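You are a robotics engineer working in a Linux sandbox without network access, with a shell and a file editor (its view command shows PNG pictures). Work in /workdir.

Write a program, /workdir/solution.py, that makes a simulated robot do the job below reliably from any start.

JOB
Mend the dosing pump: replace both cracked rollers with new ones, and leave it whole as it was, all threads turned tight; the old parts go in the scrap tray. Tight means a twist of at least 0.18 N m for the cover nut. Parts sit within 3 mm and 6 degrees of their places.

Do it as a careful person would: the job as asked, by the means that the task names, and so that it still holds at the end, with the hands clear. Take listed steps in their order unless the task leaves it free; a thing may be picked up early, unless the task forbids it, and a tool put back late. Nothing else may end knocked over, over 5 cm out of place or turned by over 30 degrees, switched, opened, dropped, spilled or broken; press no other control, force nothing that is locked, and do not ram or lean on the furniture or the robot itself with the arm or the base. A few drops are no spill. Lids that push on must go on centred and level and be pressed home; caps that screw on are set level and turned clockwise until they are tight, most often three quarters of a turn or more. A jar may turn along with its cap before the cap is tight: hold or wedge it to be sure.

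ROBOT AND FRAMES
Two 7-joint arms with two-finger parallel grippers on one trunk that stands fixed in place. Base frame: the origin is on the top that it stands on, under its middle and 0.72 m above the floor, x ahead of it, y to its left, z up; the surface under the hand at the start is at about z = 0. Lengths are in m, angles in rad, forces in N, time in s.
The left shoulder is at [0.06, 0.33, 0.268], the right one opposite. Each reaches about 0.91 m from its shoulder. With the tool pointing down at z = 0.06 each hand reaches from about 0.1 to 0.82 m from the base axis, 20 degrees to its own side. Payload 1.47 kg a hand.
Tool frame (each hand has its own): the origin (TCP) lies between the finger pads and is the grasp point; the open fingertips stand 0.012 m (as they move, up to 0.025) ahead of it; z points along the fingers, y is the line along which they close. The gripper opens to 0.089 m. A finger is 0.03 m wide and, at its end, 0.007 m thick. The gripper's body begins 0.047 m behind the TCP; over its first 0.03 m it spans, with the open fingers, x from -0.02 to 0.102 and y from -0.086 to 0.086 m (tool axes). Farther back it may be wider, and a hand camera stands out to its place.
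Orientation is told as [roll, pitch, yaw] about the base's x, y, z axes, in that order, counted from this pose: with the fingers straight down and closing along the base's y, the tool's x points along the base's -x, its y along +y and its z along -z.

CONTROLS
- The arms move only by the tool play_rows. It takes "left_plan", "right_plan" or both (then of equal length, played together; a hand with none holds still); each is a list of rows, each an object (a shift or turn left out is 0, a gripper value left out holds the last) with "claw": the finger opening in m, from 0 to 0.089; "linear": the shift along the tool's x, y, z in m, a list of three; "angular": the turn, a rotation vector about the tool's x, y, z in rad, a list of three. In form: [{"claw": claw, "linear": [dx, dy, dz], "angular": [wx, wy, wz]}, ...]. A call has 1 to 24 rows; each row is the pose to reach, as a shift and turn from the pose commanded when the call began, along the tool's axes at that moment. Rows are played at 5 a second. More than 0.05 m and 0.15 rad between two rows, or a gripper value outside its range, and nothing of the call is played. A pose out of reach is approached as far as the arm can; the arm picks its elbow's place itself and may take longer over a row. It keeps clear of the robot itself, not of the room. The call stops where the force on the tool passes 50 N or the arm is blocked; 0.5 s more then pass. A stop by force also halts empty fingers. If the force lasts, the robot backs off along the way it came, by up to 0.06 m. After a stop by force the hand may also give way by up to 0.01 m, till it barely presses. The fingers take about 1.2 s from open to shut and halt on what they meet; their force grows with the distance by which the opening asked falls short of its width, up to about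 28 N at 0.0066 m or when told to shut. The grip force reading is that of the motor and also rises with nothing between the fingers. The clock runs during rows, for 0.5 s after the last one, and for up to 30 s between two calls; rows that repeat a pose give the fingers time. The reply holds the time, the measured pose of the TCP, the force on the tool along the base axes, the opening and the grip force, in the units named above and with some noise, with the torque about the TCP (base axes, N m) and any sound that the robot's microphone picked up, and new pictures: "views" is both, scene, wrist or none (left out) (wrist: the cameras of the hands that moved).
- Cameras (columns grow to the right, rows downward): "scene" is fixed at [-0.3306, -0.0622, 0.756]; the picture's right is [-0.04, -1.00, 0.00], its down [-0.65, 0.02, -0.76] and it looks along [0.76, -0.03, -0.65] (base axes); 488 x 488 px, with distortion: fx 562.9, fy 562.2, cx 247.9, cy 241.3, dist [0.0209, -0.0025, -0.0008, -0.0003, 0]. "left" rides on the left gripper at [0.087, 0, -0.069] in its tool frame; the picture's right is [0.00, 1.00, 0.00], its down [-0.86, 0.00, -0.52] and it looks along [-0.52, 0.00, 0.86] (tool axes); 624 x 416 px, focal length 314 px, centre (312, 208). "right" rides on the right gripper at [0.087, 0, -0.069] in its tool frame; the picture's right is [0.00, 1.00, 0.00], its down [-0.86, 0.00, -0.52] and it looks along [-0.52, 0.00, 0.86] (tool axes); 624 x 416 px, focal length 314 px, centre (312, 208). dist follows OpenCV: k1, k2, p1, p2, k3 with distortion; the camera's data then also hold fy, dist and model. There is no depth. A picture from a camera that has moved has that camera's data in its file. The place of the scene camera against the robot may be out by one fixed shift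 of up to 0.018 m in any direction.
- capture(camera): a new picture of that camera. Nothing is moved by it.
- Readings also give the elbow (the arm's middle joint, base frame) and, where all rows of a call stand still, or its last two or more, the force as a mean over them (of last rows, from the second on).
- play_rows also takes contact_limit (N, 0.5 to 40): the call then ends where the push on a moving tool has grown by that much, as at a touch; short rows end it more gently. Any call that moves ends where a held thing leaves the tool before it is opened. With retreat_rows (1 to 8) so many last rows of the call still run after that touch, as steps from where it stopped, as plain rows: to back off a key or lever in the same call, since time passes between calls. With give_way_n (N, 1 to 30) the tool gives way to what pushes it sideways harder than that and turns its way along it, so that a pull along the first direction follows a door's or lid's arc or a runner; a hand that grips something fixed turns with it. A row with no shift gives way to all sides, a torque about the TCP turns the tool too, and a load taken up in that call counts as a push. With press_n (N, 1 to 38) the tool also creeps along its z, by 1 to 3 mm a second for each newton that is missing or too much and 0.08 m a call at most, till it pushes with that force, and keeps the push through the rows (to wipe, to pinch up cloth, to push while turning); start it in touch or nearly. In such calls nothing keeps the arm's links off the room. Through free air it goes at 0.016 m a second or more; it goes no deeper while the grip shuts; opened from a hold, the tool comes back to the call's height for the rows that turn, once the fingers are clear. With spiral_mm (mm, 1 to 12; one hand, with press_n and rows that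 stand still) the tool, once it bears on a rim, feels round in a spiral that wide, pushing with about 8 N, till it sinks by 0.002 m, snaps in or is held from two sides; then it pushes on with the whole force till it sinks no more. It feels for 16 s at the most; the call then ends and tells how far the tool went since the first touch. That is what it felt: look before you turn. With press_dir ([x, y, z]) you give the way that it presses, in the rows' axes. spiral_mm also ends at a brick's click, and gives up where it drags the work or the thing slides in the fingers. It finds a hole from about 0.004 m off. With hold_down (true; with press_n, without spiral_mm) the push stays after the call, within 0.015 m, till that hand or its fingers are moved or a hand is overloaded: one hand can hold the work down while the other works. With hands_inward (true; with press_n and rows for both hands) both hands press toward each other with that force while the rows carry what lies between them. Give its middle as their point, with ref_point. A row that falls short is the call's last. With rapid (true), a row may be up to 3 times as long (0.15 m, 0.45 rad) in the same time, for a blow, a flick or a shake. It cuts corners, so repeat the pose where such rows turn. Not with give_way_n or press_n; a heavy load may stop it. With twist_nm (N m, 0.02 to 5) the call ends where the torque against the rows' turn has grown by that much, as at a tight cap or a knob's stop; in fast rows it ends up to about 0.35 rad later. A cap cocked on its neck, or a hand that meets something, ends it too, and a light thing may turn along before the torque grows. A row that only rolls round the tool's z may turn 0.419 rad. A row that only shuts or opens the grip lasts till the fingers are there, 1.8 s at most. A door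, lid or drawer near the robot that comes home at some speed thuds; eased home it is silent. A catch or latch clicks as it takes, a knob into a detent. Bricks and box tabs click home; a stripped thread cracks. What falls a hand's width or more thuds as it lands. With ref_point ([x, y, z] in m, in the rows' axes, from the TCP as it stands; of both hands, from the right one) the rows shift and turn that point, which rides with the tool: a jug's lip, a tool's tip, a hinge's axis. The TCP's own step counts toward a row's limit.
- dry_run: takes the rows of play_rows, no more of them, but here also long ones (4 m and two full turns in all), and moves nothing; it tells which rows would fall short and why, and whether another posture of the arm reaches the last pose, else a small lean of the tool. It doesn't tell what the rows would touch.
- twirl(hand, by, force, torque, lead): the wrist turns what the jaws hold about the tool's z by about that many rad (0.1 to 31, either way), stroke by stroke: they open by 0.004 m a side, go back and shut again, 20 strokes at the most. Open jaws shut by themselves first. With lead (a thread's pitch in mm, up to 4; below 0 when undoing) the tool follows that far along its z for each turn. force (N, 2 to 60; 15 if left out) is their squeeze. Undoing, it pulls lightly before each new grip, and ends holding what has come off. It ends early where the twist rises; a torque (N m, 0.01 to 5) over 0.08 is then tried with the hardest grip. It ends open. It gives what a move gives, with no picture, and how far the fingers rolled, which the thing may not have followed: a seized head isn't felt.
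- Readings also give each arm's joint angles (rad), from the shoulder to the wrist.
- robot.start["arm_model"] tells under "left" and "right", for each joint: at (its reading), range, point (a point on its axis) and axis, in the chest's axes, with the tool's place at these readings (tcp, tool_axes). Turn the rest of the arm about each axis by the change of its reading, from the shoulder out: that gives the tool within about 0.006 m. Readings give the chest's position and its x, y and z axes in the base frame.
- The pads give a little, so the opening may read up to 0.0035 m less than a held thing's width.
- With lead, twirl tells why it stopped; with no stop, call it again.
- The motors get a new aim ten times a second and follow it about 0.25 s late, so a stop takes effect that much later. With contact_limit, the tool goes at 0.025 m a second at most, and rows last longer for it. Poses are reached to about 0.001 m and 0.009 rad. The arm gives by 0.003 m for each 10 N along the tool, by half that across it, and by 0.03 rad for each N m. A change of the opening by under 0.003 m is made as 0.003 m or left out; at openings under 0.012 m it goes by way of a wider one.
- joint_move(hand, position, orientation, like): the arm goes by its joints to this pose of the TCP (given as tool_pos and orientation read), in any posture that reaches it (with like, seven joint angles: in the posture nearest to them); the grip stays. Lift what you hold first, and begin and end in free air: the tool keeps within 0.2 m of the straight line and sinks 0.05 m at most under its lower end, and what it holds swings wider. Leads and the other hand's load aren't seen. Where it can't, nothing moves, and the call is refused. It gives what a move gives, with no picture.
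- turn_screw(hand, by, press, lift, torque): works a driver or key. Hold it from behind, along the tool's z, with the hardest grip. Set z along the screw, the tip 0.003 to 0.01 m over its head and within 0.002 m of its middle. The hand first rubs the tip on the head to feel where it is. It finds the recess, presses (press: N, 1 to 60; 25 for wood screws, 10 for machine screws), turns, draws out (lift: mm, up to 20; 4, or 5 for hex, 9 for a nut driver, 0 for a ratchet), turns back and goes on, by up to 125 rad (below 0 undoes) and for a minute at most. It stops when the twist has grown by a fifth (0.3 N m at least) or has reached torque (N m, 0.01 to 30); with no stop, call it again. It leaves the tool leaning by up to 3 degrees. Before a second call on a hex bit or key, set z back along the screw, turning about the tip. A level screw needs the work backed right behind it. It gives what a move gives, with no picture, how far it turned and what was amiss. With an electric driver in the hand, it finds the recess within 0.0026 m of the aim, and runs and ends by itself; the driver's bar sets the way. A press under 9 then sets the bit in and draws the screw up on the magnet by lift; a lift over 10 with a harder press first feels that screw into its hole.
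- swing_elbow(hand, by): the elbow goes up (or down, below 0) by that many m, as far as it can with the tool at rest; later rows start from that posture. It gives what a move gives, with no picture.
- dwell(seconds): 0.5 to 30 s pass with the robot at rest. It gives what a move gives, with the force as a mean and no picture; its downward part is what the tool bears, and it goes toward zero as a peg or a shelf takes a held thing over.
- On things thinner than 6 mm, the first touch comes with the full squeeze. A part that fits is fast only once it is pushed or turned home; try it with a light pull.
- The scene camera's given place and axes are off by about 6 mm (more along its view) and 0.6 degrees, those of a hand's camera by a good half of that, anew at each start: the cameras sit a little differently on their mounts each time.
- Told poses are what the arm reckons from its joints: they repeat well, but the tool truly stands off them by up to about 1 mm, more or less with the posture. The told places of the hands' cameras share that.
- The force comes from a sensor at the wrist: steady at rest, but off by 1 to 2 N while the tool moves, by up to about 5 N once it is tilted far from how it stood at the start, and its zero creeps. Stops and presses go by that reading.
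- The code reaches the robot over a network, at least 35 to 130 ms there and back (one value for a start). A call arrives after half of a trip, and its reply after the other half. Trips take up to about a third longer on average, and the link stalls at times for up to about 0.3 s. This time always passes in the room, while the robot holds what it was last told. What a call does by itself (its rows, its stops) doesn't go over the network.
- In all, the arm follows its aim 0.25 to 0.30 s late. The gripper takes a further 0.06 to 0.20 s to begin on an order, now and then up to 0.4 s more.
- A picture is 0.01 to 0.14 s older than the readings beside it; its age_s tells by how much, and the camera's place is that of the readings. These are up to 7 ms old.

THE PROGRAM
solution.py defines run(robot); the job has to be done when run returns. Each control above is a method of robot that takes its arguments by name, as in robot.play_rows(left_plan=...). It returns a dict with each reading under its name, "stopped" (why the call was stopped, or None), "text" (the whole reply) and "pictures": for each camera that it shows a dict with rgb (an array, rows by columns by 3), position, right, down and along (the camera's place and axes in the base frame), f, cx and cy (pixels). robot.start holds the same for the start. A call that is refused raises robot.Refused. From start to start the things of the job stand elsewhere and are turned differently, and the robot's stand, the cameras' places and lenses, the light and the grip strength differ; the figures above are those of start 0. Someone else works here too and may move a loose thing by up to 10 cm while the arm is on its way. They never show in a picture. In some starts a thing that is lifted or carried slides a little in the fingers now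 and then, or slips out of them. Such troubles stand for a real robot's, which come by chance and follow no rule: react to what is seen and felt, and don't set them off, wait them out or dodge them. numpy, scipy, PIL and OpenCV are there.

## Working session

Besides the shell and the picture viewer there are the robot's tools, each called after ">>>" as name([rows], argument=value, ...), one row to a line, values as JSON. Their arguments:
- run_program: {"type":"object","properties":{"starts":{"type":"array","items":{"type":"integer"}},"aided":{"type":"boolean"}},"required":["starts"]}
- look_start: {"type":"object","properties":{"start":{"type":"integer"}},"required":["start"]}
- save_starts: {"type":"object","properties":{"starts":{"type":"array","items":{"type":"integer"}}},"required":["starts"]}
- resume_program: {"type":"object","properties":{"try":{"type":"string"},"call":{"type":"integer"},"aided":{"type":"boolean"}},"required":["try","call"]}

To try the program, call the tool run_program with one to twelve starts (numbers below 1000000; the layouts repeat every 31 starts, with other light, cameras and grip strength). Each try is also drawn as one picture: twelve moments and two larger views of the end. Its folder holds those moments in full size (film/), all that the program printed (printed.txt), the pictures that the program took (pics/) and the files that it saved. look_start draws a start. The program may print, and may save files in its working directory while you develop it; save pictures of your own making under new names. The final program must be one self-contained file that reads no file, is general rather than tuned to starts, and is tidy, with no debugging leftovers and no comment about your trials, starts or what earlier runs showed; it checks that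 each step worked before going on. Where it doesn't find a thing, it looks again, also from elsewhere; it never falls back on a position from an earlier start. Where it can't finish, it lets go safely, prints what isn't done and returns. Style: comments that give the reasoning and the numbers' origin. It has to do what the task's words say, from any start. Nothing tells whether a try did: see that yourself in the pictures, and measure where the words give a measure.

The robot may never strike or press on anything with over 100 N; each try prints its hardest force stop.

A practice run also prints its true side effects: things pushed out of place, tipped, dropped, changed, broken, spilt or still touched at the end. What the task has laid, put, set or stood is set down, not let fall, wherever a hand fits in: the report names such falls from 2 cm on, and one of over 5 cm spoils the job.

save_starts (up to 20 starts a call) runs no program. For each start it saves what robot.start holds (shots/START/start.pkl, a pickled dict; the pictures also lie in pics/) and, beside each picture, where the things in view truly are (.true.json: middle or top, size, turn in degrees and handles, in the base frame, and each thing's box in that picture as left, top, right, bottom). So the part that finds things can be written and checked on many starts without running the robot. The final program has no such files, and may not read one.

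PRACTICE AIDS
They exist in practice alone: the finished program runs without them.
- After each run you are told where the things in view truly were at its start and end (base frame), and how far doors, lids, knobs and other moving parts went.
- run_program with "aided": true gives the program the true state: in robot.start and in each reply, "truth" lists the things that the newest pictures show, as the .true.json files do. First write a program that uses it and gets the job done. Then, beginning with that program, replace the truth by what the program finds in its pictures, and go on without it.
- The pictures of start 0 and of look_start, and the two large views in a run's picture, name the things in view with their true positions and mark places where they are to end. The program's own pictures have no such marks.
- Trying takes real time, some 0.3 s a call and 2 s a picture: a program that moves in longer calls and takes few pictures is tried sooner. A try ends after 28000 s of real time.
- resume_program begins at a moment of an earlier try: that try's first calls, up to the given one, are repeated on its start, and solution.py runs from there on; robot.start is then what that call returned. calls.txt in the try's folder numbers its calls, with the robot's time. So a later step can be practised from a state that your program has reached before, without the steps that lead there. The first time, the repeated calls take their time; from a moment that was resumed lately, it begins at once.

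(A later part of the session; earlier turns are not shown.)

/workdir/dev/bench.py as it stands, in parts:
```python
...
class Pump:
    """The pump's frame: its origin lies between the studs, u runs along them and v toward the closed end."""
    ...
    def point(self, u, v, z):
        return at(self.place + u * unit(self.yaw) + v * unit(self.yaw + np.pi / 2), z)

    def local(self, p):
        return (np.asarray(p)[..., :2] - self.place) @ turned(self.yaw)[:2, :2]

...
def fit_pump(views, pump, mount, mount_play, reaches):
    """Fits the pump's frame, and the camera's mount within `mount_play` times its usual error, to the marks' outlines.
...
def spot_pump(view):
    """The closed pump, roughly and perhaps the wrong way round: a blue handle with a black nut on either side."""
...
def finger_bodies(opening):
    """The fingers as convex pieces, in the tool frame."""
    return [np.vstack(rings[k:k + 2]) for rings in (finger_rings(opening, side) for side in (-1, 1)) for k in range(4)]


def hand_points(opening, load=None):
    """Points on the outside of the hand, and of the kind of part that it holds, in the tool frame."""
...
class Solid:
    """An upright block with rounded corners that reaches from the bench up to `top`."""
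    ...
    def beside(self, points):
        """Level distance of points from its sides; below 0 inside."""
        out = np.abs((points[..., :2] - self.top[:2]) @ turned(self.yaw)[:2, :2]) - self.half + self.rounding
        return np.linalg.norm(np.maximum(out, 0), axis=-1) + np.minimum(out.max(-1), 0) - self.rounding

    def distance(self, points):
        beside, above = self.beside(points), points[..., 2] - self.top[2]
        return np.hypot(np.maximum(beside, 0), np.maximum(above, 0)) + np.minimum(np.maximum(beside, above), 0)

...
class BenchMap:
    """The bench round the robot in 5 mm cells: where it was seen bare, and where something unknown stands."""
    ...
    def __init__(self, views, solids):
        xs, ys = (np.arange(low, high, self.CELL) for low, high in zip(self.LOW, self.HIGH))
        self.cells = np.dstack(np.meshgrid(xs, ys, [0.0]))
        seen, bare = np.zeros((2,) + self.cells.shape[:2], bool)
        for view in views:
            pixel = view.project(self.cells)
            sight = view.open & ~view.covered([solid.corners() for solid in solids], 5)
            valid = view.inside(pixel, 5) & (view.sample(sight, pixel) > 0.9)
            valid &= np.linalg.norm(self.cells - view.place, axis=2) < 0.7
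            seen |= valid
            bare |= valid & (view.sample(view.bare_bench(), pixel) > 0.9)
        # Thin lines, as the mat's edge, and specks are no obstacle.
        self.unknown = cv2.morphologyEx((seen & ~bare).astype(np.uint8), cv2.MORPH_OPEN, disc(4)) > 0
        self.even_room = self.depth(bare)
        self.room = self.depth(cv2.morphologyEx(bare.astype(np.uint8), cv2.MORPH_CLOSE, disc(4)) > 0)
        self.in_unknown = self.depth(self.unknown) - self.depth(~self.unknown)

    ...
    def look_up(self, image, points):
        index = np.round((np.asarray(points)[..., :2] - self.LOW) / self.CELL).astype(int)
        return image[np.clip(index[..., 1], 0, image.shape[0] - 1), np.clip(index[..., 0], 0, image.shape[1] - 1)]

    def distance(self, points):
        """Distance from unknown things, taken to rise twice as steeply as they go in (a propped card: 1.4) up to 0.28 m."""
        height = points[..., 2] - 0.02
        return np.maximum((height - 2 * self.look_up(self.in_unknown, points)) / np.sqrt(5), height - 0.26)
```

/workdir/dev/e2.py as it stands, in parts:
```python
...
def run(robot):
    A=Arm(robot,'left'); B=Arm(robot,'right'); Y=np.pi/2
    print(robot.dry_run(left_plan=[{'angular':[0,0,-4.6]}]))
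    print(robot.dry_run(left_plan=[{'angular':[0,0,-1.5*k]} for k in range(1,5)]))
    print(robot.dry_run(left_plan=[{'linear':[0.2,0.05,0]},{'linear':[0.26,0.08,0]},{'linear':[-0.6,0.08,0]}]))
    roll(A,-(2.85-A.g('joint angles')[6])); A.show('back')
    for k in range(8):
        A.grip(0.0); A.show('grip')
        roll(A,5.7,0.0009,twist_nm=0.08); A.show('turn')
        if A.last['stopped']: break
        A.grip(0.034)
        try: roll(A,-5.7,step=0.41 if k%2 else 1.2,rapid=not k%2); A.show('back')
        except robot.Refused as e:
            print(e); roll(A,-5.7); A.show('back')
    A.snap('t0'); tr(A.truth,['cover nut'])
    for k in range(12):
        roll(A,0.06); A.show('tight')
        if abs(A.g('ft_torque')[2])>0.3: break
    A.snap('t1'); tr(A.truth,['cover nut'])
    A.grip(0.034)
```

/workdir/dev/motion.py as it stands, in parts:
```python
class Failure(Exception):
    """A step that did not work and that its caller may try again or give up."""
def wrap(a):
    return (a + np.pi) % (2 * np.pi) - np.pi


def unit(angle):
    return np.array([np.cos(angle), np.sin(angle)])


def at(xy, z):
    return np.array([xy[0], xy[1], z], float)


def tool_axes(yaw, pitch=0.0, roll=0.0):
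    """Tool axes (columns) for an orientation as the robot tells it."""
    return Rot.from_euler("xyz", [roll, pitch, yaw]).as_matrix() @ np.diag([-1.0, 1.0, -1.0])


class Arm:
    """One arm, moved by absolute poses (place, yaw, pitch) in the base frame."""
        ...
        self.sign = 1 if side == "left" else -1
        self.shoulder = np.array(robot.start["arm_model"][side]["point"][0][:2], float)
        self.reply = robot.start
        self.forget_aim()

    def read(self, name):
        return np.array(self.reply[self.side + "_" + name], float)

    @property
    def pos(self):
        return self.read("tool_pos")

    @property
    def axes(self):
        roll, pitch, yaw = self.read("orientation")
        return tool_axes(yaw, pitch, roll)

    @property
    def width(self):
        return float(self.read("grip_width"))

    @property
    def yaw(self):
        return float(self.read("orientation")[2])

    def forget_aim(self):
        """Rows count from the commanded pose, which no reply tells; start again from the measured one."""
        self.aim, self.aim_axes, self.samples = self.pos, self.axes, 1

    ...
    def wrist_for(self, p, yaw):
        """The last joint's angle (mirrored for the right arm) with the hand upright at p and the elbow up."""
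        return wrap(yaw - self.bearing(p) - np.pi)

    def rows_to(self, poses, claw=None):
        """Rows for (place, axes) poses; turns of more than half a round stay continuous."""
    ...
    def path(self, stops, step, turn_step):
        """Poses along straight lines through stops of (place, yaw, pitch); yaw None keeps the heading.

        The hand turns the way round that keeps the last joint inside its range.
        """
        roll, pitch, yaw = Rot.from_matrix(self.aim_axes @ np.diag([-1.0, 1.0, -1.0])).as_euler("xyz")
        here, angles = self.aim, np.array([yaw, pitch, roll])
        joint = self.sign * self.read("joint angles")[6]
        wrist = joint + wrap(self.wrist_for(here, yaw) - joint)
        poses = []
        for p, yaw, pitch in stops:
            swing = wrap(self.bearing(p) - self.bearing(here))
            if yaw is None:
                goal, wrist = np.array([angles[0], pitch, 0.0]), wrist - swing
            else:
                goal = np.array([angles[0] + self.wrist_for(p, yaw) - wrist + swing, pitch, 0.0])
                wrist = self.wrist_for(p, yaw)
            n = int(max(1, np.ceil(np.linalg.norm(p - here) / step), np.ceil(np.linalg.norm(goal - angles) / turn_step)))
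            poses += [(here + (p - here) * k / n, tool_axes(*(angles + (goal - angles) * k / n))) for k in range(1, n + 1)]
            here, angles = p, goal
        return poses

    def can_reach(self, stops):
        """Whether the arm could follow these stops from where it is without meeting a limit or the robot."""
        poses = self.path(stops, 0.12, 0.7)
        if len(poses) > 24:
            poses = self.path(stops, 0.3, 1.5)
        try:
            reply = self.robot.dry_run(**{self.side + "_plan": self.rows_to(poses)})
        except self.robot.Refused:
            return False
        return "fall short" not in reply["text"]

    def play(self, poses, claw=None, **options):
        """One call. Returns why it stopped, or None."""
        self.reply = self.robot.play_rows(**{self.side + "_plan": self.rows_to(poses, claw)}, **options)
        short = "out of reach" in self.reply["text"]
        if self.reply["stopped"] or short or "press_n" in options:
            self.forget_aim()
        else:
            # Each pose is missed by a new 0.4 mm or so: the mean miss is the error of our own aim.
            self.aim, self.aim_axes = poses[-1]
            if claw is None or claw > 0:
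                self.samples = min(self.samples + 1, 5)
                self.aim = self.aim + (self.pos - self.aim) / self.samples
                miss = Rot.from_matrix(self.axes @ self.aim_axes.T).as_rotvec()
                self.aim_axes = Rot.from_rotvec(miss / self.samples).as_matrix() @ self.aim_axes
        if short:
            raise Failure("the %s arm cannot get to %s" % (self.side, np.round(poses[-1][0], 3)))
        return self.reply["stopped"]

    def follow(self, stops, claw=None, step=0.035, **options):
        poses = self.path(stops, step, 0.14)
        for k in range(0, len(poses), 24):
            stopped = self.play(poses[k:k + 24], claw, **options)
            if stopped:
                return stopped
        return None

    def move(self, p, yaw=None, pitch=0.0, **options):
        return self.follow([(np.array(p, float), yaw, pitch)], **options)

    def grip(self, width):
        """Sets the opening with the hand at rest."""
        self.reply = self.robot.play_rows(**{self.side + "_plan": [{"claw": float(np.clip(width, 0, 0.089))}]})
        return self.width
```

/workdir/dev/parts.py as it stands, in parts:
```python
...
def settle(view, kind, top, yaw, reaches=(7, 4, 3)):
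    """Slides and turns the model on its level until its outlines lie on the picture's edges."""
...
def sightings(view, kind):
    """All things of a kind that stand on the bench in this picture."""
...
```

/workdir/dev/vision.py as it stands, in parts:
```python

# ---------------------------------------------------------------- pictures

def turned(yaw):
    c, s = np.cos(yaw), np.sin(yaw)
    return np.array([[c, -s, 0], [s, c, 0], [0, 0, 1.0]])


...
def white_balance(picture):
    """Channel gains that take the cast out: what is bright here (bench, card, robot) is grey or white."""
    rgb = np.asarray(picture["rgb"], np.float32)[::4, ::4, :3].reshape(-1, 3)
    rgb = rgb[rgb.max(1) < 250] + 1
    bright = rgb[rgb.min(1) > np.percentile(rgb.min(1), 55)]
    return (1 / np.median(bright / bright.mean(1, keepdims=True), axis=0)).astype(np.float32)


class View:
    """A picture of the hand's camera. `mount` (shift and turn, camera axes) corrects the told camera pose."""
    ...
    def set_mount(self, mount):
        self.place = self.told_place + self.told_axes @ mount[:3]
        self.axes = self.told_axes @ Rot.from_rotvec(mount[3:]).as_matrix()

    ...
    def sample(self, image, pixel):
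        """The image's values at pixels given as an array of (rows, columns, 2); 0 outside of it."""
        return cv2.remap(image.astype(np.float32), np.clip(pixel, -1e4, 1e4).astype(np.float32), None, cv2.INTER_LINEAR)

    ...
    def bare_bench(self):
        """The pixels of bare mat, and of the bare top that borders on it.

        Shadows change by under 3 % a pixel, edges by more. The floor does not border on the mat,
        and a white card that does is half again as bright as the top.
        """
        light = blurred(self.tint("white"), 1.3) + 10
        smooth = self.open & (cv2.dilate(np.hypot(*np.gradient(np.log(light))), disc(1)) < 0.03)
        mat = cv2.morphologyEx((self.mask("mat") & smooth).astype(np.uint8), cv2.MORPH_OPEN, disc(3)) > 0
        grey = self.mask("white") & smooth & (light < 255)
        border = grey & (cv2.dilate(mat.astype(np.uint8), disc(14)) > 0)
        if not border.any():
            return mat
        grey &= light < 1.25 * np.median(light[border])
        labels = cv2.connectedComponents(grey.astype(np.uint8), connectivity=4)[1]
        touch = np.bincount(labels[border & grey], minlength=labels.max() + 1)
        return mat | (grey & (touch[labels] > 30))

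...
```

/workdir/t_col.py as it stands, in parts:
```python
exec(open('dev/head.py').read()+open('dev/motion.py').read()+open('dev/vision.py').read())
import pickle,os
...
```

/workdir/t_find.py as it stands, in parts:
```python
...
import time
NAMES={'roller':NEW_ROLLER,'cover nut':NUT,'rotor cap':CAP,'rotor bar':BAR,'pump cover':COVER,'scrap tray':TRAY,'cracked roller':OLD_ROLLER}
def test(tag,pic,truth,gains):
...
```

View /workdir/v/a.png

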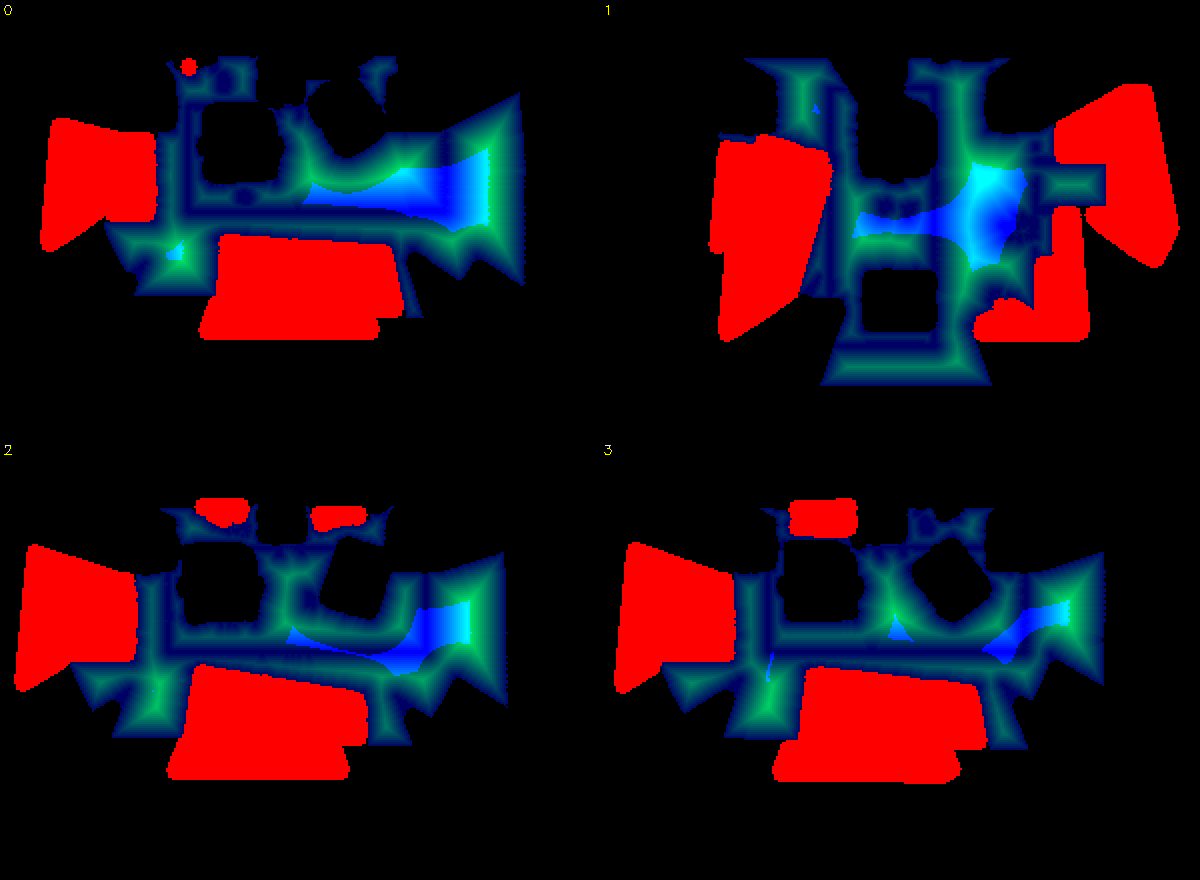

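```bash
cd /workdir; python3 - <<'E'
s=open('dev/vision.py').read()
s=s.replace('''        """The pixels of bare mat, and of the bare top that borders on it.

        Shadows change by under 3 % a pixel, edges by more. The floor does not border on the mat,
        and a white card that does is half again as bright as the top.
        """''','''        """The pixels that look like bare mat or top, and those of them that surely are: they border on the mat.

        Shadows change by under 3 % a pixel, edges by more. A white card is half again as bright as the top.
        """''')
s=s.replace("            return mat\n","            return mat | grey, mat\n").replace("        return mat | (grey & (touch[labels] > 30))","        return mat | grey, mat | (grey & (touch[labels] > 30))")
open('dev/vision.py','w').write(s)
s=open('dev/bench.py').read()
s=s.replace("seen, bare = np.zeros((2,)","seen, plain, bare = np.zeros((3,)")
s=s.replace('''            bare |= valid & (view.sample(view.bare_bench(), pixel) > 0.9)
''','''            for cells, pixels in zip((plain, bare), view.bare_bench()):
                cells |= valid & (view.sample(pixels, pixel) > 0.9)
''')
s=s.replace("(seen & ~bare).astype","(seen & ~plain).astype")
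open('dev/bench.py','w').write(s)

s=open('dev/motion.py').read()
a=s.index("    def can_reach(self, stops):"); b=s.index("    def play(self, poses")
s=s[:a]+'''    def short_rows(self, rows):
        """The numbers (from 1) of the rows that the arm could not follow; nothing moves."""
        try:
            text = self.robot.dry_run(**{self.side + "_plan": rows})["text"]
        except self.robot.Refused:
            return [1]
        listed = re.search(r"fall short: rows? ([^(]*)", text)
        return [int(n) for n in re.findall(r"\\d+", listed.group(1))] if listed else []

    def trial(self, stops):
        """Whether the arm could follow these stops from where it is, and whether it would get to the last."""
        poses = self.path(stops, 0.1, 0.6)
        if len(poses) > 24:
            poses = self.path(stops, 0.3, 1.5)
        short = self.short_rows(self.rows_to(poses))
        return not short, len(poses) not in short

    def send(self, rows, **options):
        self.reply = self.robot.play_rows(**{self.side + "_plan": rows}, **options)
        return self.reply["stopped"]

'''+s[b:]
s=s.replace('''        self.reply = self.robot.play_rows(**{self.side + "_plan": self.rows_to(poses, claw)}, **options)
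''','''        self.send(self.rows_to(poses, claw), **options)
''')
a=s.index("    def grip(self, width):")
s=s[:a]+'''    def grip(self, width):
        """Sets the opening with the hand at rest."""
        self.send([{"claw": float(np.clip(width, 0, 0.089))}])
        return self.width

    def press(self, force, rows, **options):
        """Pushes along the fingers with that force for so many rows."""
        self.send([{}] * rows, press_n=force, **options)
        self.forget_aim()

    @staticmethod
    def roll_rows(angle, lead, step):
        count = max(1, int(np.ceil(abs(angle) / step)))
        return [{"angular": [0, 0, a], "linear": [0, 0, lead * a / (2 * np.pi)]} for a in np.linspace(0, angle, count + 1)[1:].tolist()]

    def roll(self, angle, lead=0.0, **options):
        """Turns clockwise about the fingers' axis and follows a thread of that lead. Returns the angle made."""
        rows, wrist = self.roll_rows(angle, lead, 0.41), self.wrist
        if self.send(rows, **options) or "out of reach" in self.reply["text"]:
            self.forget_aim()
            return wrist - self.wrist
        self.aim = self.aim + self.aim_axes @ rows[-1]["linear"]
        self.aim_axes = self.aim_axes @ Rot.from_rotvec(rows[-1]["angular"]).as_matrix()
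        return angle

    def free_roll(self, way):
        """How far the hand could roll from here, clockwise for way 1, before the wrist ends or the robot is in the way."""
        angle = way * max(WRIST_END + way * self.wrist, 0.01)
        rows = self.roll_rows(angle, 0.0, 0.25)
        short = self.short_rows(rows)
        return angle * max(min(short) - 2, 0) / len(rows) if short else angle
'''
s=s.replace('''    def forget_aim(self):''','''    @property
    def pitch(self):
        return float(self.read("orientation")[1])

    @property
    def wrist(self):
        """The last joint's angle, mirrored for the right arm; it grows with the yaw."""
        return self.sign * float(self.read("joint angles")[6])

    def forget_aim(self):''')
s=s.replace('''        joint = self.sign * self.read("joint angles")[6]
        wrist = joint + wrap(self.wrist_for(here, yaw) - joint)
''','''        wrist = self.wrist + wrap(self.wrist_for(here, yaw) - self.wrist)
''')
s='''

# ---------------------------------------------------------------- the arms

WRIST_END = 2.8  # the last joint goes to 3.05 rad either way


'''+s
open('dev/motion.py','w').write(s)
E
cat > dev/head.py <<'E'
"""Mends the dosing pump with the left hand: strips it, scraps the two cracked rollers, fits new ones and builds it up again.

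Lengths are in m and in the base frame unless said otherwise. Places come from the left hand's camera,
whose mount is measured on the pump itself; sizes are those of the pump's parts and of the gripper.
"""
import re

import cv2
import numpy as np
from scipy.optimize import least_squares
from scipy.spatial.transform import Rotation as Rot
E
cat > dev/flow.py <<'E'


# ---------------------------------------------------------------- the job

HOVER = 0.045  # from this far short of a grip the camera sees the part clear of the fingers
PITCH = 0.001  # of the studs' thread
THREAD = 0.006  # how far a nut screws down from where it first sits on its stud
TIGHT = 0.28  # N m: the 0.18 asked for and three times the noise of a torque reading


class Part:
    """A thing of the job. `where` is "pump", "bench", "tray", "hand" or "lost"; `seat` its place in the pump."""

    def __init__(self, name, kind, top, yaw, where, seat=None, rise=0.0):
        self.name, self.kind, self.top, self.yaw, self.where = name, kind, np.array(top, float), yaw, where
        self.seat, self.seat_yaw = seat, yaw
        self.rise = rise  # how far it must rise from its seat to be 8 mm clear of its pin, shaft or stud
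        self.turn = 0.0  # its heading against the hand's, while it is held
        self.spot = None  # where it is to be laid aside

    def solids(self):
        kind = self.kind
        if self.where in ("hand", "lost"):
            return []
        if kind is TRAY:  # four walls, 3 mm thick
            axes, (a, b) = turned(self.yaw), kind.half
            return [Solid(self.top + axes @ [x, y, 0], self.yaw, half)
                    for s in (-1, 1) for x, y, half in ((s * (a - 0.002), 0, (0.002, b)), (0, s * (b - 0.002), (a, 0.002)))]
        solids = [Solid(self.top, self.yaw, kind.half, kind.radius if kind.round else 0)]
        return solids + ([Solid(self.top - [0, 0, kind.height], self.yaw, kind.base)] if kind.base else [])


def grip_pose(kind, top, yaw, pitch=0.0, shift=0.0):
    """The pose (place, yaw, pitch) whose fingertips meet the part at the usual height, `shift` off their middle."""
    tips = top + at(shift * unit(yaw), kind.hold - TIP)
    return tips - TIP * tool_axes(yaw, pitch)[:, 2], yaw, pitch


def backed(pose, distance):
    place, yaw, pitch = pose
    return place - distance * tool_axes(yaw, pitch)[:, 2], yaw, pitch


class Hand:
    """The left hand with its camera, and what it knows of the things round it."""

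    def __init__(self, robot):
        self.robot, self.arm, self.other = robot, Arm(robot, "left"), Arm(robot, "right")
        self.gains, self.mount = None, np.zeros(6)
        self.pump = self.map = self.held = None
        self.parts = []
        # The feet of both arms and the mast between them; the robot keeps clear of these by itself.
        self.trunk = [Solid(at(place, 0.6), 0, (r, r), r) for place, r in
                      ((self.arm.shoulder, 0.063), (self.other.shoulder, 0.063), ((0, 0), 0.05))]

    def look(self):
        picture = self.robot.capture(camera="left")["pictures"]["left"]
        if self.gains is None:
            self.gains = white_balance(picture)
        fingers = [self.arm.pos + body @ self.arm.axes.T for body in finger_bodies(self.arm.width)]
        return View(picture, self.gains, self.mount, fingers)

    def solids(self, skip=None):
        fixed = [Solid(self.pump.point(u, v, top), self.pump.yaw, half) for u, v, *half, top in Pump.PIECES] if self.pump else []
        return fixed + [solid for part in self.parts if part is not skip for solid in part.solids()]

    def room(self, poses, opening, skip=None):
        """For each (place, axes): how far the hand and its load stay from known things, unknown things and the trunk."""
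        outside = hand_points(opening, self.held and self.held.kind)
        points = np.array([place + outside @ axes.T for place, axes in poses])
        nearest = lambda things: np.min([thing.distance(points).min(1) for thing in things] + [np.ones(len(poses))], axis=0)
        return nearest(self.solids(skip)), nearest([self.map] if self.map else []), nearest(self.trunk)

    def ranked(self, poses, opening, skip=None, costs=0.0):
        """The poses that touch nothing, best first: roomy, upright, easy on the wrist and not under the shoulder."""
        frames = [(place, tool_axes(yaw, pitch)) for place, yaw, pitch in poses]
        known, unknown, trunk = self.room(frames, opening, skip)
        wrists = np.abs([self.arm.wrist_for(place, yaw) for place, yaw, _ in poses])
        # The arm folds no tighter than to bring its wrist within 0.2 m of its own shoulder's axis.
        reach = np.array([np.linalg.norm((place - 0.15 * axes[:, 2])[:2] - self.arm.shoulder) for place, axes in frames])
        score = (np.minimum(known, 0.015) + 0.3 * np.minimum(unknown, 0.03) + 0.5 * np.minimum(trunk, 0.025)
                 + 0.4 * np.minimum(reach, 0.23) - 0.02 * np.abs([pose[2] for pose in poses])
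                 - 0.0005 * wrists - 0.03 * np.maximum(wrists - 2.4, 0) - costs)
        return [poses[k] for k in np.argsort(-score) if known[k] > 0.002]

    def routes(self, goal, opening):
        """Ways to a pose as lists of stops, up, across and down, with 2 cm of room; the shortest come first."""
        arm, (place, yaw, pitch) = self.arm, goal
        here = arm.aim
        wrists = (np.clip(arm.wrist, -WRIST_END, WRIST_END), arm.wrist_for(place, yaw))
        middle = (here + place)[:2] / 2
        # A way round leads farther from the trunk, where the hand also has room to turn.
        detours = [[]] + [[(middle + [out, 0], np.mean(wrists))] for out in (0.06, 0.13)]
        detours += [[(middle + [out, 0], wrist) for wrist in wrists] for out in (0.06, 0.15)]
        found = []
        for order, detour in enumerate(detours):
            for rise in np.arange(0, 0.25, 0.02):
                height = max(here[2], place[2]) + rise
                across = [(at(p, height), arm.bearing(p) + np.pi + wrist, 0.0) for p, wrist in detour] + [(at(place, height), yaw, pitch)]
                stops = [(at(here, height), None, arm.pitch)] * 2 + across
                poses = arm.path(stops, 0.015, 0.15)
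                known, unknown, _ = self.room([pose for pose in poses if pose[0][2] > height - 1e-4], max(opening, arm.width))
                if min(known.min(), unknown.min()) > 0.02:
                    # The arm lags and would cut a corner: each is given twice.
                    found.append((rise + 0.05 * order, stops + ([across[-1], goal] if height > place[2] + 1e-4 else [])))
                    break
        return [stops for _, stops in sorted(found, key=lambda way: way[0])]

    def approach(self, poses, back, opening=None):
        """Goes to `back` short of the first of these poses that the arm can get to, and returns that pose."""
        trials = 0
        for pose in poses:
            for stops in self.routes(backed(pose, back), opening or 0):
                trials += 1
                all_the_way, gets_there = self.arm.trial(stops + [pose])
                if all_the_way:
                    if self.go(stops, opening):
                        raise Failure("the arm was stopped on its way")
                    return pose
                if not gets_there:
                    break
            if trials > 50:
                break
        raise Failure("the arm has no way there")

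    def go(self, stops, opening=None, **options):
        stopped = self.arm.follow(stops, opening, **options)
        self.check_load()
        return stopped

    def check_load(self):
        """The jaws are told to shut, so they close in when the part is gone."""
        part = self.held
        if part and self.arm.width < part.kind.width - 0.005:
            self.held, part.where, part.top = None, "lost", at(self.arm.pos, part.kind.tall)
            raise Failure("the %s slipped out of the fingers" % part.name)

    def lower(self, pose, force):
        """Goes to the pose until something is touched; returns how far short of it the hand is."""
        for limit in (force, force + 2):  # the reading swings by 2 N in motion, so an early stop is tried once more
            stopped = self.go([pose], step=0.005, contact_limit=limit)
            short = (pose[0] - self.arm.pos) @ self.arm.axes[:, 2]
            if not stopped or short < 0.004:
                break
        return short

    def back_off(self, distance, **options):
        return self.go([backed((self.arm.aim, None, self.arm.pitch), 0)[:1] + (None, self.arm.pitch)] * 0
                       + [(self.arm.aim - distance * self.arm.aim_axes[:, 2], None, self.arm.pitch)], **options)

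    def close_on(self, part):
        width = self.arm.grip(0)
        if abs(width - part.kind.width) > 0.0035:  # the pads give by that much
            self.arm.grip(part.kind.width + 0.014)
            self.back_off(HOVER)
            raise Failure("the fingers closed to %.1f mm, which is not the %s" % (width * 1000, part.name))
        self.held, part.where, part.turn = part, "hand", part.yaw - self.arm.yaw

    def let_go(self, where, top):
        part = self.held
        self.held, part.where, part.top, part.yaw = None, where, top, self.arm.yaw + part.turn
        self.arm.grip(part.kind.width + 0.013)
        self.back_off(HOVER, step=0.015)


class Mechanic(Hand):
    """The steps of the job."""

    def __init__(self, robot):
        super().__init__(robot)
        self.tray = None
        self.new_rollers = []
        self.views = []

    # -------- getting to know the bench

    def look_down_on(self, place, height=0.36):
        """A picture from nearly straight over a place, or from as near to that as the trunk lets the hand come."""
        place = np.array([max(place[0], 0.23), place[1]])
        away = place - self.arm.shoulder
        place = at(self.arm.shoulder + away * np.clip(np.linalg.norm(away), 0.28, 0.7) / np.linalg.norm(away), height)
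        yaws = [yaw for yaw in (0, 0.5, -0.5, 1.0, np.pi) if abs(self.arm.wrist_for(place, yaw)) < 3.0]
        self.approach([(place, yaw, 0.45) for yaw in yaws], 0, None if self.held else 0.04)
        return self.look()

    def find_pump(self):
        self.arm.move(at(self.arm.pos, max(self.arm.pos[2], 0.38)))
        side = self.arm.pos[1]
        for place in ((0.25, side), (0.25, side - 0.15), (0.4, side - 0.1), (0.3, side + 0.2), (0.5, side + 0.1)):
            try:
                self.views.append(self.look_down_on(place, 0.38))
            except Failure:
                continue
            pump = spot_pump(self.views[-1])
            facing = pump.facing(self.views) if pump else 0
            if abs(facing) > 0.3:
                self.pump = Pump(pump.place, pump.yaw + np.pi * (facing < 0))
                return
        raise Failure("the pump is not to be seen")

    def park_other_arm(self):
        """Takes the right hand far from the line of the mat, but not toward the wall, which is 0.39 m behind the pump."""
        other, pump = self.other, self.pump
        places = [other.shoulder + reach * unit(angle) for reach in (0.3, 0.38, 0.46) for angle in np.radians(range(-45, 46, 10))]
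        lane = np.array([pump.point(u, 0, 0)[:2] for u in np.arange(-0.4, 0.11, 0.05)])
        place = max(places, key=lambda p: np.linalg.norm(lane - p, axis=1).min() - 9 * max(pump.local(p)[1] - 0.26, 0))
        bearing = other.bearing(place)
        yaw = bearing + np.pi + np.clip(other.wrist, -2.2, 2.2)
        try:
            other.follow([(at(other.pos, 0.43), None, 0.0), (at(place, 0.43), yaw, 0.0)], step=0.045)
            # Its shoulder bulges to one side. With the first and third joints half round, the hand is
            # where it was and the bulge points away from the work; that swing needs room behind.
            if pump.local(other.shoulder)[1] < 0.1:
                other.reply = self.robot.joint_move(hand="right", position=at(place, 0.43).tolist(),
                                                    orientation=[0, 0, float(wrap(bearing + np.pi))],
                                                    like=[float(min(bearing + 3.0, 3.0)), -0.3, -3.0, 1.5, 0, 1.6, 0])
        except (Failure, self.robot.Refused) as why:
            print("the right arm stays where it is:", why)

    def measure_pump(self):
        """Looks at the pump closely from opposite sides, which gives its place and the camera's true mount."""
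        views = []
        for turns in ((1, 0.5, 1.5), (-1, -0.5, -1.5), (0, 2), (2, 0)):
            poses = [(self.pump.point(0, 0, 0.19), self.pump.yaw + turn * np.pi / 2, 0.0) for turn in turns]
            try:
                self.approach([pose for pose in poses if abs(self.arm.wrist_for(*pose[:2])) < WRIST_END], 0, 0.045)
            except Failure:
                continue
            views.append(self.look())
            if len(views) >= 2:
                pump, mount, share = fit_pump(views, self.pump, np.zeros(6), 1.0, (20, 10, 5, 3, 3))
                if share > 0.55:
                    self.pump, self.mount = Pump(pump.place, pump.yaw + np.pi * (pump.facing(views) < 0)), mount
                    return
        raise Failure("the pump's place could not be measured")

    def list_parts(self):
        """The closed pump's parts, at the heights of this model."""
        pump = self.pump

        def part(name, kind, u, v, top, rise, turn=0.0):
            self.parts.append(Part(name, kind, pump.point(u, v, top), pump.yaw + turn, "pump", pump.point(u, v, top), rise))
            return self.parts[-1]

        self.nuts = [part("nut", NUT, side * Pump.STUD, 0, 0.127, 0.020) for side in (-1, 1)]
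        self.cover = part("cover", COVER, 0, 0, 0.125, 0.082, np.pi / 2)
        self.cap = part("rotor cap", CAP, 0, Pump.ROTOR, 0.101, 0.020)
        self.bar = part("rotor bar", BAR, 0, Pump.ROTOR, 0.087, 0.027)
        self.old_rollers = [part("cracked roller", OLD_ROLLER, side * Pump.PIN, Pump.ROTOR, 0.077, 0.041) for side in (-1, 1)]

    def loose(self, views, kind, skip=None):
        """Sightings on the bench, best first, that are neither a known thing nor twice the same."""
        taken = [solid for solid in self.solids(skip) if solid.top[2] > 0.04] + self.trunk
        taken += [solid for part in self.parts if part is not skip and part.kind is kind for solid in part.solids()]
        found = []
        for seen in sorted((seen for view in views for seen in sightings(view, kind)), key=lambda seen: -seen.share):
            if (all(solid.beside(seen.top) > 0.002 for solid in taken)
                    and all(np.linalg.norm(seen.top - other.top) > max(0.015, kind.radius) for other in found)
                    and (self.map is None or self.map.look_up(self.map.in_unknown, seen.top) < 0.025)):
                found.append(seen)
        return found

    def survey(self):
        """Finds the tray and the new rollers, and maps the free bench."""
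        for view in self.views:
            view.set_mount(self.mount)
        lookouts = [(0.02, -0.02), (-0.3, -0.02), (-0.15, -0.12), (-0.45, 0.05), (0.08, -0.15), (-0.15, 0.1), (-0.35, -0.15)]
        for count, (u, v) in enumerate(lookouts):
            try:
                self.views.append(self.look_down_on(self.pump.point(u, v, 0)))
            except Failure:
                continue
            if count == 0:
                continue
            self.map = None
            trays = self.loose(self.views, TRAY)[:1]
            self.map = BenchMap(self.views, self.solids() + self.trunk + [Solid(seen.top, seen.yaw, TRAY.half) for seen in trays])
            rollers = self.loose(self.views, NEW_ROLLER)[:2]
            if trays and len(rollers) == 2:
                self.tray = Part("scrap tray", TRAY, trays[0].top, trays[0].yaw, "bench")
                self.new_rollers = [Part("new roller", NEW_ROLLER, seen.top, self.pump.yaw, "bench", old.seat, old.rise)
                                    for seen, old in zip(rollers, self.old_rollers)]
                self.parts += [self.tray] + self.new_rollers
                return
        raise Failure("the scrap tray and two new rollers were not all found")

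    def recognise(self, part, view):
        """Takes the part's place from the picture, if it shows it within the 10 cm that it may have been moved (and a little)."""
        near = [seen for seen in self.loose([view], part.kind, part)
                if part.where == "lost" or np.linalg.norm(seen.top - part.top) < 0.13]
        if not near:
            return False
        seen = min(near, key=lambda seen: np.linalg.norm(seen.top - part.top))
        if not part.kind.round:  # its ends look alike; it has turned the lesser way
            part.yaw += wrap(2 * (seen.yaw - part.yaw)) / 2
        part.top, part.where = seen.top, "bench"
        return True

    def search(self, part):
        """Looks for a part from over its last place, then from all along the bench."""
        places = [(part.top, 0.26)] + [(self.pump.point(u, v, 0), 0.36) for u, v in
                                       ((-0.15, 0), (0.05, 0), (-0.35, 0), (-0.15, -0.15), (-0.15, 0.12))]
        for place, height in places:
            try:
                view = self.look_down_on(place, height)
            except Failure:
                continue
            if self.recognise(part, view):
                return
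            part.where = "lost"
        raise Failure("the %s is not to be seen" % part.name)

    # -------- taking and laying down

    def seat_poses(self, part, lift=0.0):
        """Grips at a part's seat. The fingers close across the rotor, where the pump has room for them."""
        if part.kind is NUT:
            yaws = self.arm.bearing(part.seat) + np.pi + np.array([0, 0.8, -0.8, 1.6, -1.6, 2.3, -2.3])
        elif part is self.held and not part.kind.round:
            yaws = [part.seat_yaw - part.turn]
        else:
            yaws = sorted((part.seat_yaw, part.seat_yaw + np.pi), key=lambda yaw: abs(self.arm.wrist_for(part.seat, yaw)))
        return [grip_pose(part.kind, part.seat + [0, 0, lift], yaw) for yaw in yaws]

    def bench_poses(self, part, leans):
        """Grips on a part that stands on the bench; one that is not round is gripped as it was in the pump."""
        if part.kind.round:
            return [grip_pose(part.kind, part.top, yaw, pitch, shift) for yaw in np.radians(range(0, 360, 15)) for pitch, shift in leans]
        return [grip_pose(part.kind, part.top, part.yaw - part.turn + turn) for turn in (0, np.pi)]

    def take_out(self, part):
        """Takes a part that is not screwed on straight up out of the pump."""
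        pose = self.approach(self.seat_poses(part), HOVER, part.kind.width + 0.013)
        if self.lower(pose, 5) > 0.004:
            self.back_off(HOVER)
            raise Failure("something is in the way of the fingers at the " + part.name)
        self.close_on(part)
        if self.back_off(part.rise, step=0.005, contact_limit=25):  # the cap pops at under 10 N
            self.go([pose], step=0.005, contact_limit=5)
            self.let_go("pump", part.seat)
            raise Failure("the %s does not come off" % part.name)

    def pick_up(self, part):
        """Takes a part from the bench, after a last look: it may have been moved meanwhile."""
        kind = part.kind
        leans = [(0.0, 0.0)] + [(pitch, shift) for pitch in (-0.3, -0.55) for shift in (0.0, -0.008, 0.008)]
        for _ in range(4):
            if part.where == "lost":
                self.search(part)
            poses = self.bench_poses(part, leans)
            costs = [0.3 * abs((place + TIP * tool_axes(yaw, pitch)[:, 2] - part.top)[:2] @ unit(yaw))
                     + 0.02 * (not kind.round and abs(wrap(yaw + part.turn - part.yaw)) > 1) for place, yaw, pitch in poses]
            place, yaw, pitch = self.approach(self.ranked(poses, kind.width + 0.016, part, np.array(costs)), HOVER, kind.width + 0.016)
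            top, heading = part.top, part.yaw
            if not self.recognise(part, self.look()):
                self.search(part)
            elif np.linalg.norm(part.top - top) < 0.008 and abs(part.yaw - heading) < 0.2:
                break
        else:
            raise Failure("the %s is never where it was last seen" % part.name)
        pose = (place + part.top - top, yaw + part.yaw - heading, pitch)
        self.go([backed(pose, 0.03)], step=0.01)
        if self.lower(pose, 4) > 0.004:
            self.back_off(HOVER)
            raise Failure("something is in the way of the fingers at the " + part.name)
        self.close_on(part)
        part.grip_offset = self.arm.axes.T @ (part.top - self.arm.pos)
        self.back_off(0.02, step=0.007)
        return np.abs(pose[0] - grip_pose(kind, part.top, yaw)[0]).max() < 0.001

    def free_spots(self, part):
        """Places on the bare bench with room for a part and the fingers, nearest to the pump first."""
        kind, cells = part.kind, self.map.cells[::2, ::2].reshape(-1, 3)
        reserved = [Solid(other.spot, 0, (other.kind.radius,) * 2, other.kind.radius) for other in self.parts
                    if other is not part and other.spot is not None and other.where == "pump"]
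        gap = np.min([solid.beside(cells) for solid in self.solids(part) + reserved], axis=0) - kind.radius
        gap = np.minimum(gap, -self.map.look_up(self.map.in_unknown, cells) - kind.radius)
        in_tray = Solid(self.tray.top, self.tray.yaw, TRAY.half).beside(cells) < 0
        reach = np.linalg.norm(cells[:, :2] - self.arm.shoulder, axis=1)
        trunk = np.min([solid.beside(cells) for solid in self.trunk], axis=0)
        good = ((self.map.look_up(self.map.room, cells) > 0.85 * kind.radius + 0.005) & (gap > 0.012) & ~in_tray
                & (reach > 0.23) & (reach < 0.72) & (trunk > max(0.09, kind.radius + 0.02))
                & (np.abs(self.pump.local(cells)[:, 1]) < 0.26))  # the bench ends 0.37 m before the pump
        uneven = self.map.look_up(self.map.even_room, cells) < 0.75 * kind.radius + 0.003
        cost = (np.linalg.norm(cells[:, :2] - self.pump.place, axis=1) + 0.25 * uneven + 6 * np.maximum(0.045 - gap, 0)
                + 3 * np.maximum(0.28 - reach, 0) + 3 * np.maximum(0.13 - trunk, 0))
        spots = []
        for cell in cells[good][np.argsort(cost[good])][:2000]:
            if len(spots) < 6 and all(np.linalg.norm(cell - other) > 0.03 for other in spots):
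                spots.append(cell)
        return spots

    def set_down(self, pose, where):
        """Lowers the held part from over the pose until it stands, and lets go."""
        part = self.held
        # The pose is for the bench itself; on the mat the part stands 3 mm sooner, having slid perhaps 10 mm sooner.
        short = self.lower((pose[0] - [0, 0, 0.005], *pose[1:]), 3) - 0.005
        if not -0.004 < short < 0.016:
            self.back_off(0.03)
            raise Failure("the %s does not come to stand where it should" % part.name)
        top = self.arm.pos + self.arm.axes @ part.grip_offset
        self.let_go(where, top)

    def lay_aside(self, part):
        pitch, offset = self.arm.pitch, part.grip_offset
        poses, costs = [], []
        for order, spot in enumerate(self.free_spots(part)):
            for yaw in np.radians(range(0, 360, 20)):
                poses.append((at(spot, part.kind.tall) - tool_axes(yaw, pitch) @ offset, yaw, pitch))
                costs.append(0.002 * order + 0.001 * abs(self.arm.wrist_for(spot, yaw) - self.arm.wrist))
        if not poses:
            raise Failure("there is no room on the bench for the " + part.name)
        self.set_down(self.approach(self.ranked(poses, part.kind.width + 0.016, part, np.array(costs)), 0.025), "bench")

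    def scrap(self, part):
        """Stands an old roller in the tray, whose floor is 4 mm thick."""
        tray = self.tray
        for _ in range(4):
            poses = [(tray.top + turned(tray.yaw) @ [x, y, 0.004 - TRAY.tall + part.kind.tall] - tool_axes(yaw, pitch) @ part.grip_offset, yaw, pitch)
                     for x in np.linspace(-0.045, 0.045, 5) for y in np.linspace(-0.03, 0.03, 3)
                     for yaw in np.radians(range(0, 360, 30)) for pitch in (0.0, -0.35)]
            costs = [0.01 * np.linalg.norm((place - tray.top)[:2]) + 0.001 * abs(self.arm.wrist_for(place, yaw) - self.arm.wrist)
                     for place, yaw, _ in poses]
            pose = self.approach(self.ranked(poses, part.kind.width + 0.013, part, np.array(costs)), 0.11)
            seen = settle(self.look(), TRAY, tray.top, tray.yaw, (8, 4, 3))
            if seen.share > 0.45 and np.linalg.norm(seen.top - tray.top) < 0.006:
                self.go([backed(pose, 0.035)])
                return self.set_down(pose, "tray")
            self.find_tray()
        raise Failure("the scrap tray is never where it was last seen")

    def find_tray(self):
        """Looks for the tray anew; what is in it has gone along."""
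        tray = self.tray
        top, yaw = tray.top, tray.yaw
        self.search(tray)
        for part in self.parts:
            if part.where == "tray":
                part.top = tray.top + turned(tray.yaw - yaw) @ (part.top - top)

    def slid(self, part):
        """How far the held part seems to be from where it was gripped, in the tool frame."""
        top = self.arm.pos + self.arm.axes @ [0, 0, part.kind.hold]
        view = self.look()
        view.open[:] = True
        seen = settle(view, part.kind, top, self.arm.yaw + part.turn, (12, 6, 3))
        return self.arm.axes.T @ (seen.top - top), seen.share

    def put_in(self, part):
        """Lowers the held part onto its pins, shaft or studs, down to its seat; a nut to where its thread begins."""
        pose = self.approach(self.seat_poses(part, THREAD * (part.kind is NUT)), part.rise)
        self.slid(part)
        short = self.lower(backed(pose, -0.001), 4) - 0.001
        for _ in range(2):
            if short > 0.0035:  # it stands on a tip; the chamfers lead in from 1.5 mm, a spiral from 4 mm
                self.arm.press(6, 5, spiral_mm=4)
                self.check_load()
                short = self.arm.pos[2] - pose[0][2]
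        if short > 0.0035:
            self.go([backed(pose, part.rise)], step=0.005)
            raise Failure("the %s stands %.0f mm over its seat" % (part.name, short * 1000))

    def snap_cap(self):
        for force in (12, 18, 24):
            self.arm.press(force, 8)
            self.check_load()
            if "snap" in self.arm.reply["text"]:
                return

    # -------- the nuts

    def stroke_ends(self):
        """The wrist's angles at the clockwise and the anticlockwise end of a stroke at this place."""
        ends = [self.arm.wrist - self.arm.free_roll(way) for way in (1, -1)]
        if ends[1] - ends[0] < 1.0:
            raise Failure("the hand has no room to turn at the nut")
        return ends

    def regrip(self, nut, wrist):
        """Opens by 4 mm a side, rolls back to that wrist angle and shuts again."""
        if self.held:
            self.held, nut.where = None, "pump"
            self.arm.grip(NUT.width + 0.008)
        self.arm.roll(self.arm.wrist - wrist)
        self.close_on(nut)

    def unscrew(self, nut):
        pose = self.approach(self.seat_poses(nut, nut.top[2] - nut.seat[2]), HOVER, NUT.width + 0.012)
        if self.lower(pose, 5) > 0.004:
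            self.back_off(HOVER)
            raise Failure("something is in the way of the fingers at the nut")
        clockwise, anticlockwise = self.stroke_ends()
        for _ in range(60):
            self.regrip(nut, clockwise)
            nut.top[2] -= self.arm.roll(self.arm.wrist - anticlockwise, PITCH) * PITCH / (2 * np.pi)
            risen = nut.top[2] - nut.seat[2]
            if risen > THREAD + 0.0002:
                here = (self.arm.aim, None, 0.0)
                if not self.back_off(0.004, step=0.001, contact_limit=5):
                    self.back_off(nut.rise, step=0.005)
                    return
                self.go([here])
            if risen > 2 * THREAD:
                break
        self.let_go("pump", nut.top)
        raise Failure("the nut does not come off")

    def twist(self, readings):
        """The torque that holds the hand back from turning clockwise, as a mean of so many readings."""
        values = [self.arm.read("ft_torque")[2]]
        for _ in range(readings - 1):
            self.arm.reply = self.robot.dwell(seconds=0.5)
            values.append(self.arm.read("ft_torque")[2])
        return np.mean(values)

    def wind_up(self, end, zero):
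        """Turns on in small steps until the nut is tight. The twist grows by 0.45 N m a radian once it bears."""
        for step in range(25):
            twist = self.twist(1) - zero
            if twist > 0.6 * TIGHT:
                twist = self.twist(4) - zero
            if twist > TIGHT:
                return twist
            if self.arm.wrist < end or (step > 6 and twist < 0.05):
                break
            self.arm.roll(np.clip((TIGHT - twist) / 0.45 * 0.6, 0.05, 0.2), PITCH)
        return None

    def tighten(self, nut):
        zero = self.twist(5)
        clockwise, anticlockwise = self.stroke_ends()
        sunk = 0.0
        for _ in range(60):
            sunk += self.arm.roll(self.arm.wrist - clockwise, PITCH, twist_nm=0.1) * PITCH / (2 * np.pi)
            if self.arm.reply["stopped"] and self.wind_up(clockwise, zero):
                return
            if sunk > THREAD + 0.004:
                break
            self.regrip(nut, anticlockwise)
        raise Failure("the nut turns without getting tight")

    # -------- whole steps

    def attempt(self, step, part):
        """Does a step, and again from the state it was left in if it fails."""
        for left in range(4, -1, -1):
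            try:
                return step(part)
            except (Failure, self.robot.Refused) as why:
                if not left:
                    raise
                print("trying again:", why)

    def remove(self, part):
        if part.where == "pump":
            if part.kind is NUT:
                self.unscrew(part)
            else:
                self.take_out(part)
            part.grip_offset = np.array([0, 0, part.kind.hold])
        elif part.where != "hand":
            self.pick_up(part)
        if part.kind is OLD_ROLLER:
            self.scrap(part)
        else:
            self.lay_aside(part)

    def fit(self, part):
        if part is self.held:
            self.lay_aside(part)
        if not self.pick_up(part):  # a slanting grip does not fit into the pump
            self.lay_aside(part)
            if not self.pick_up(part):
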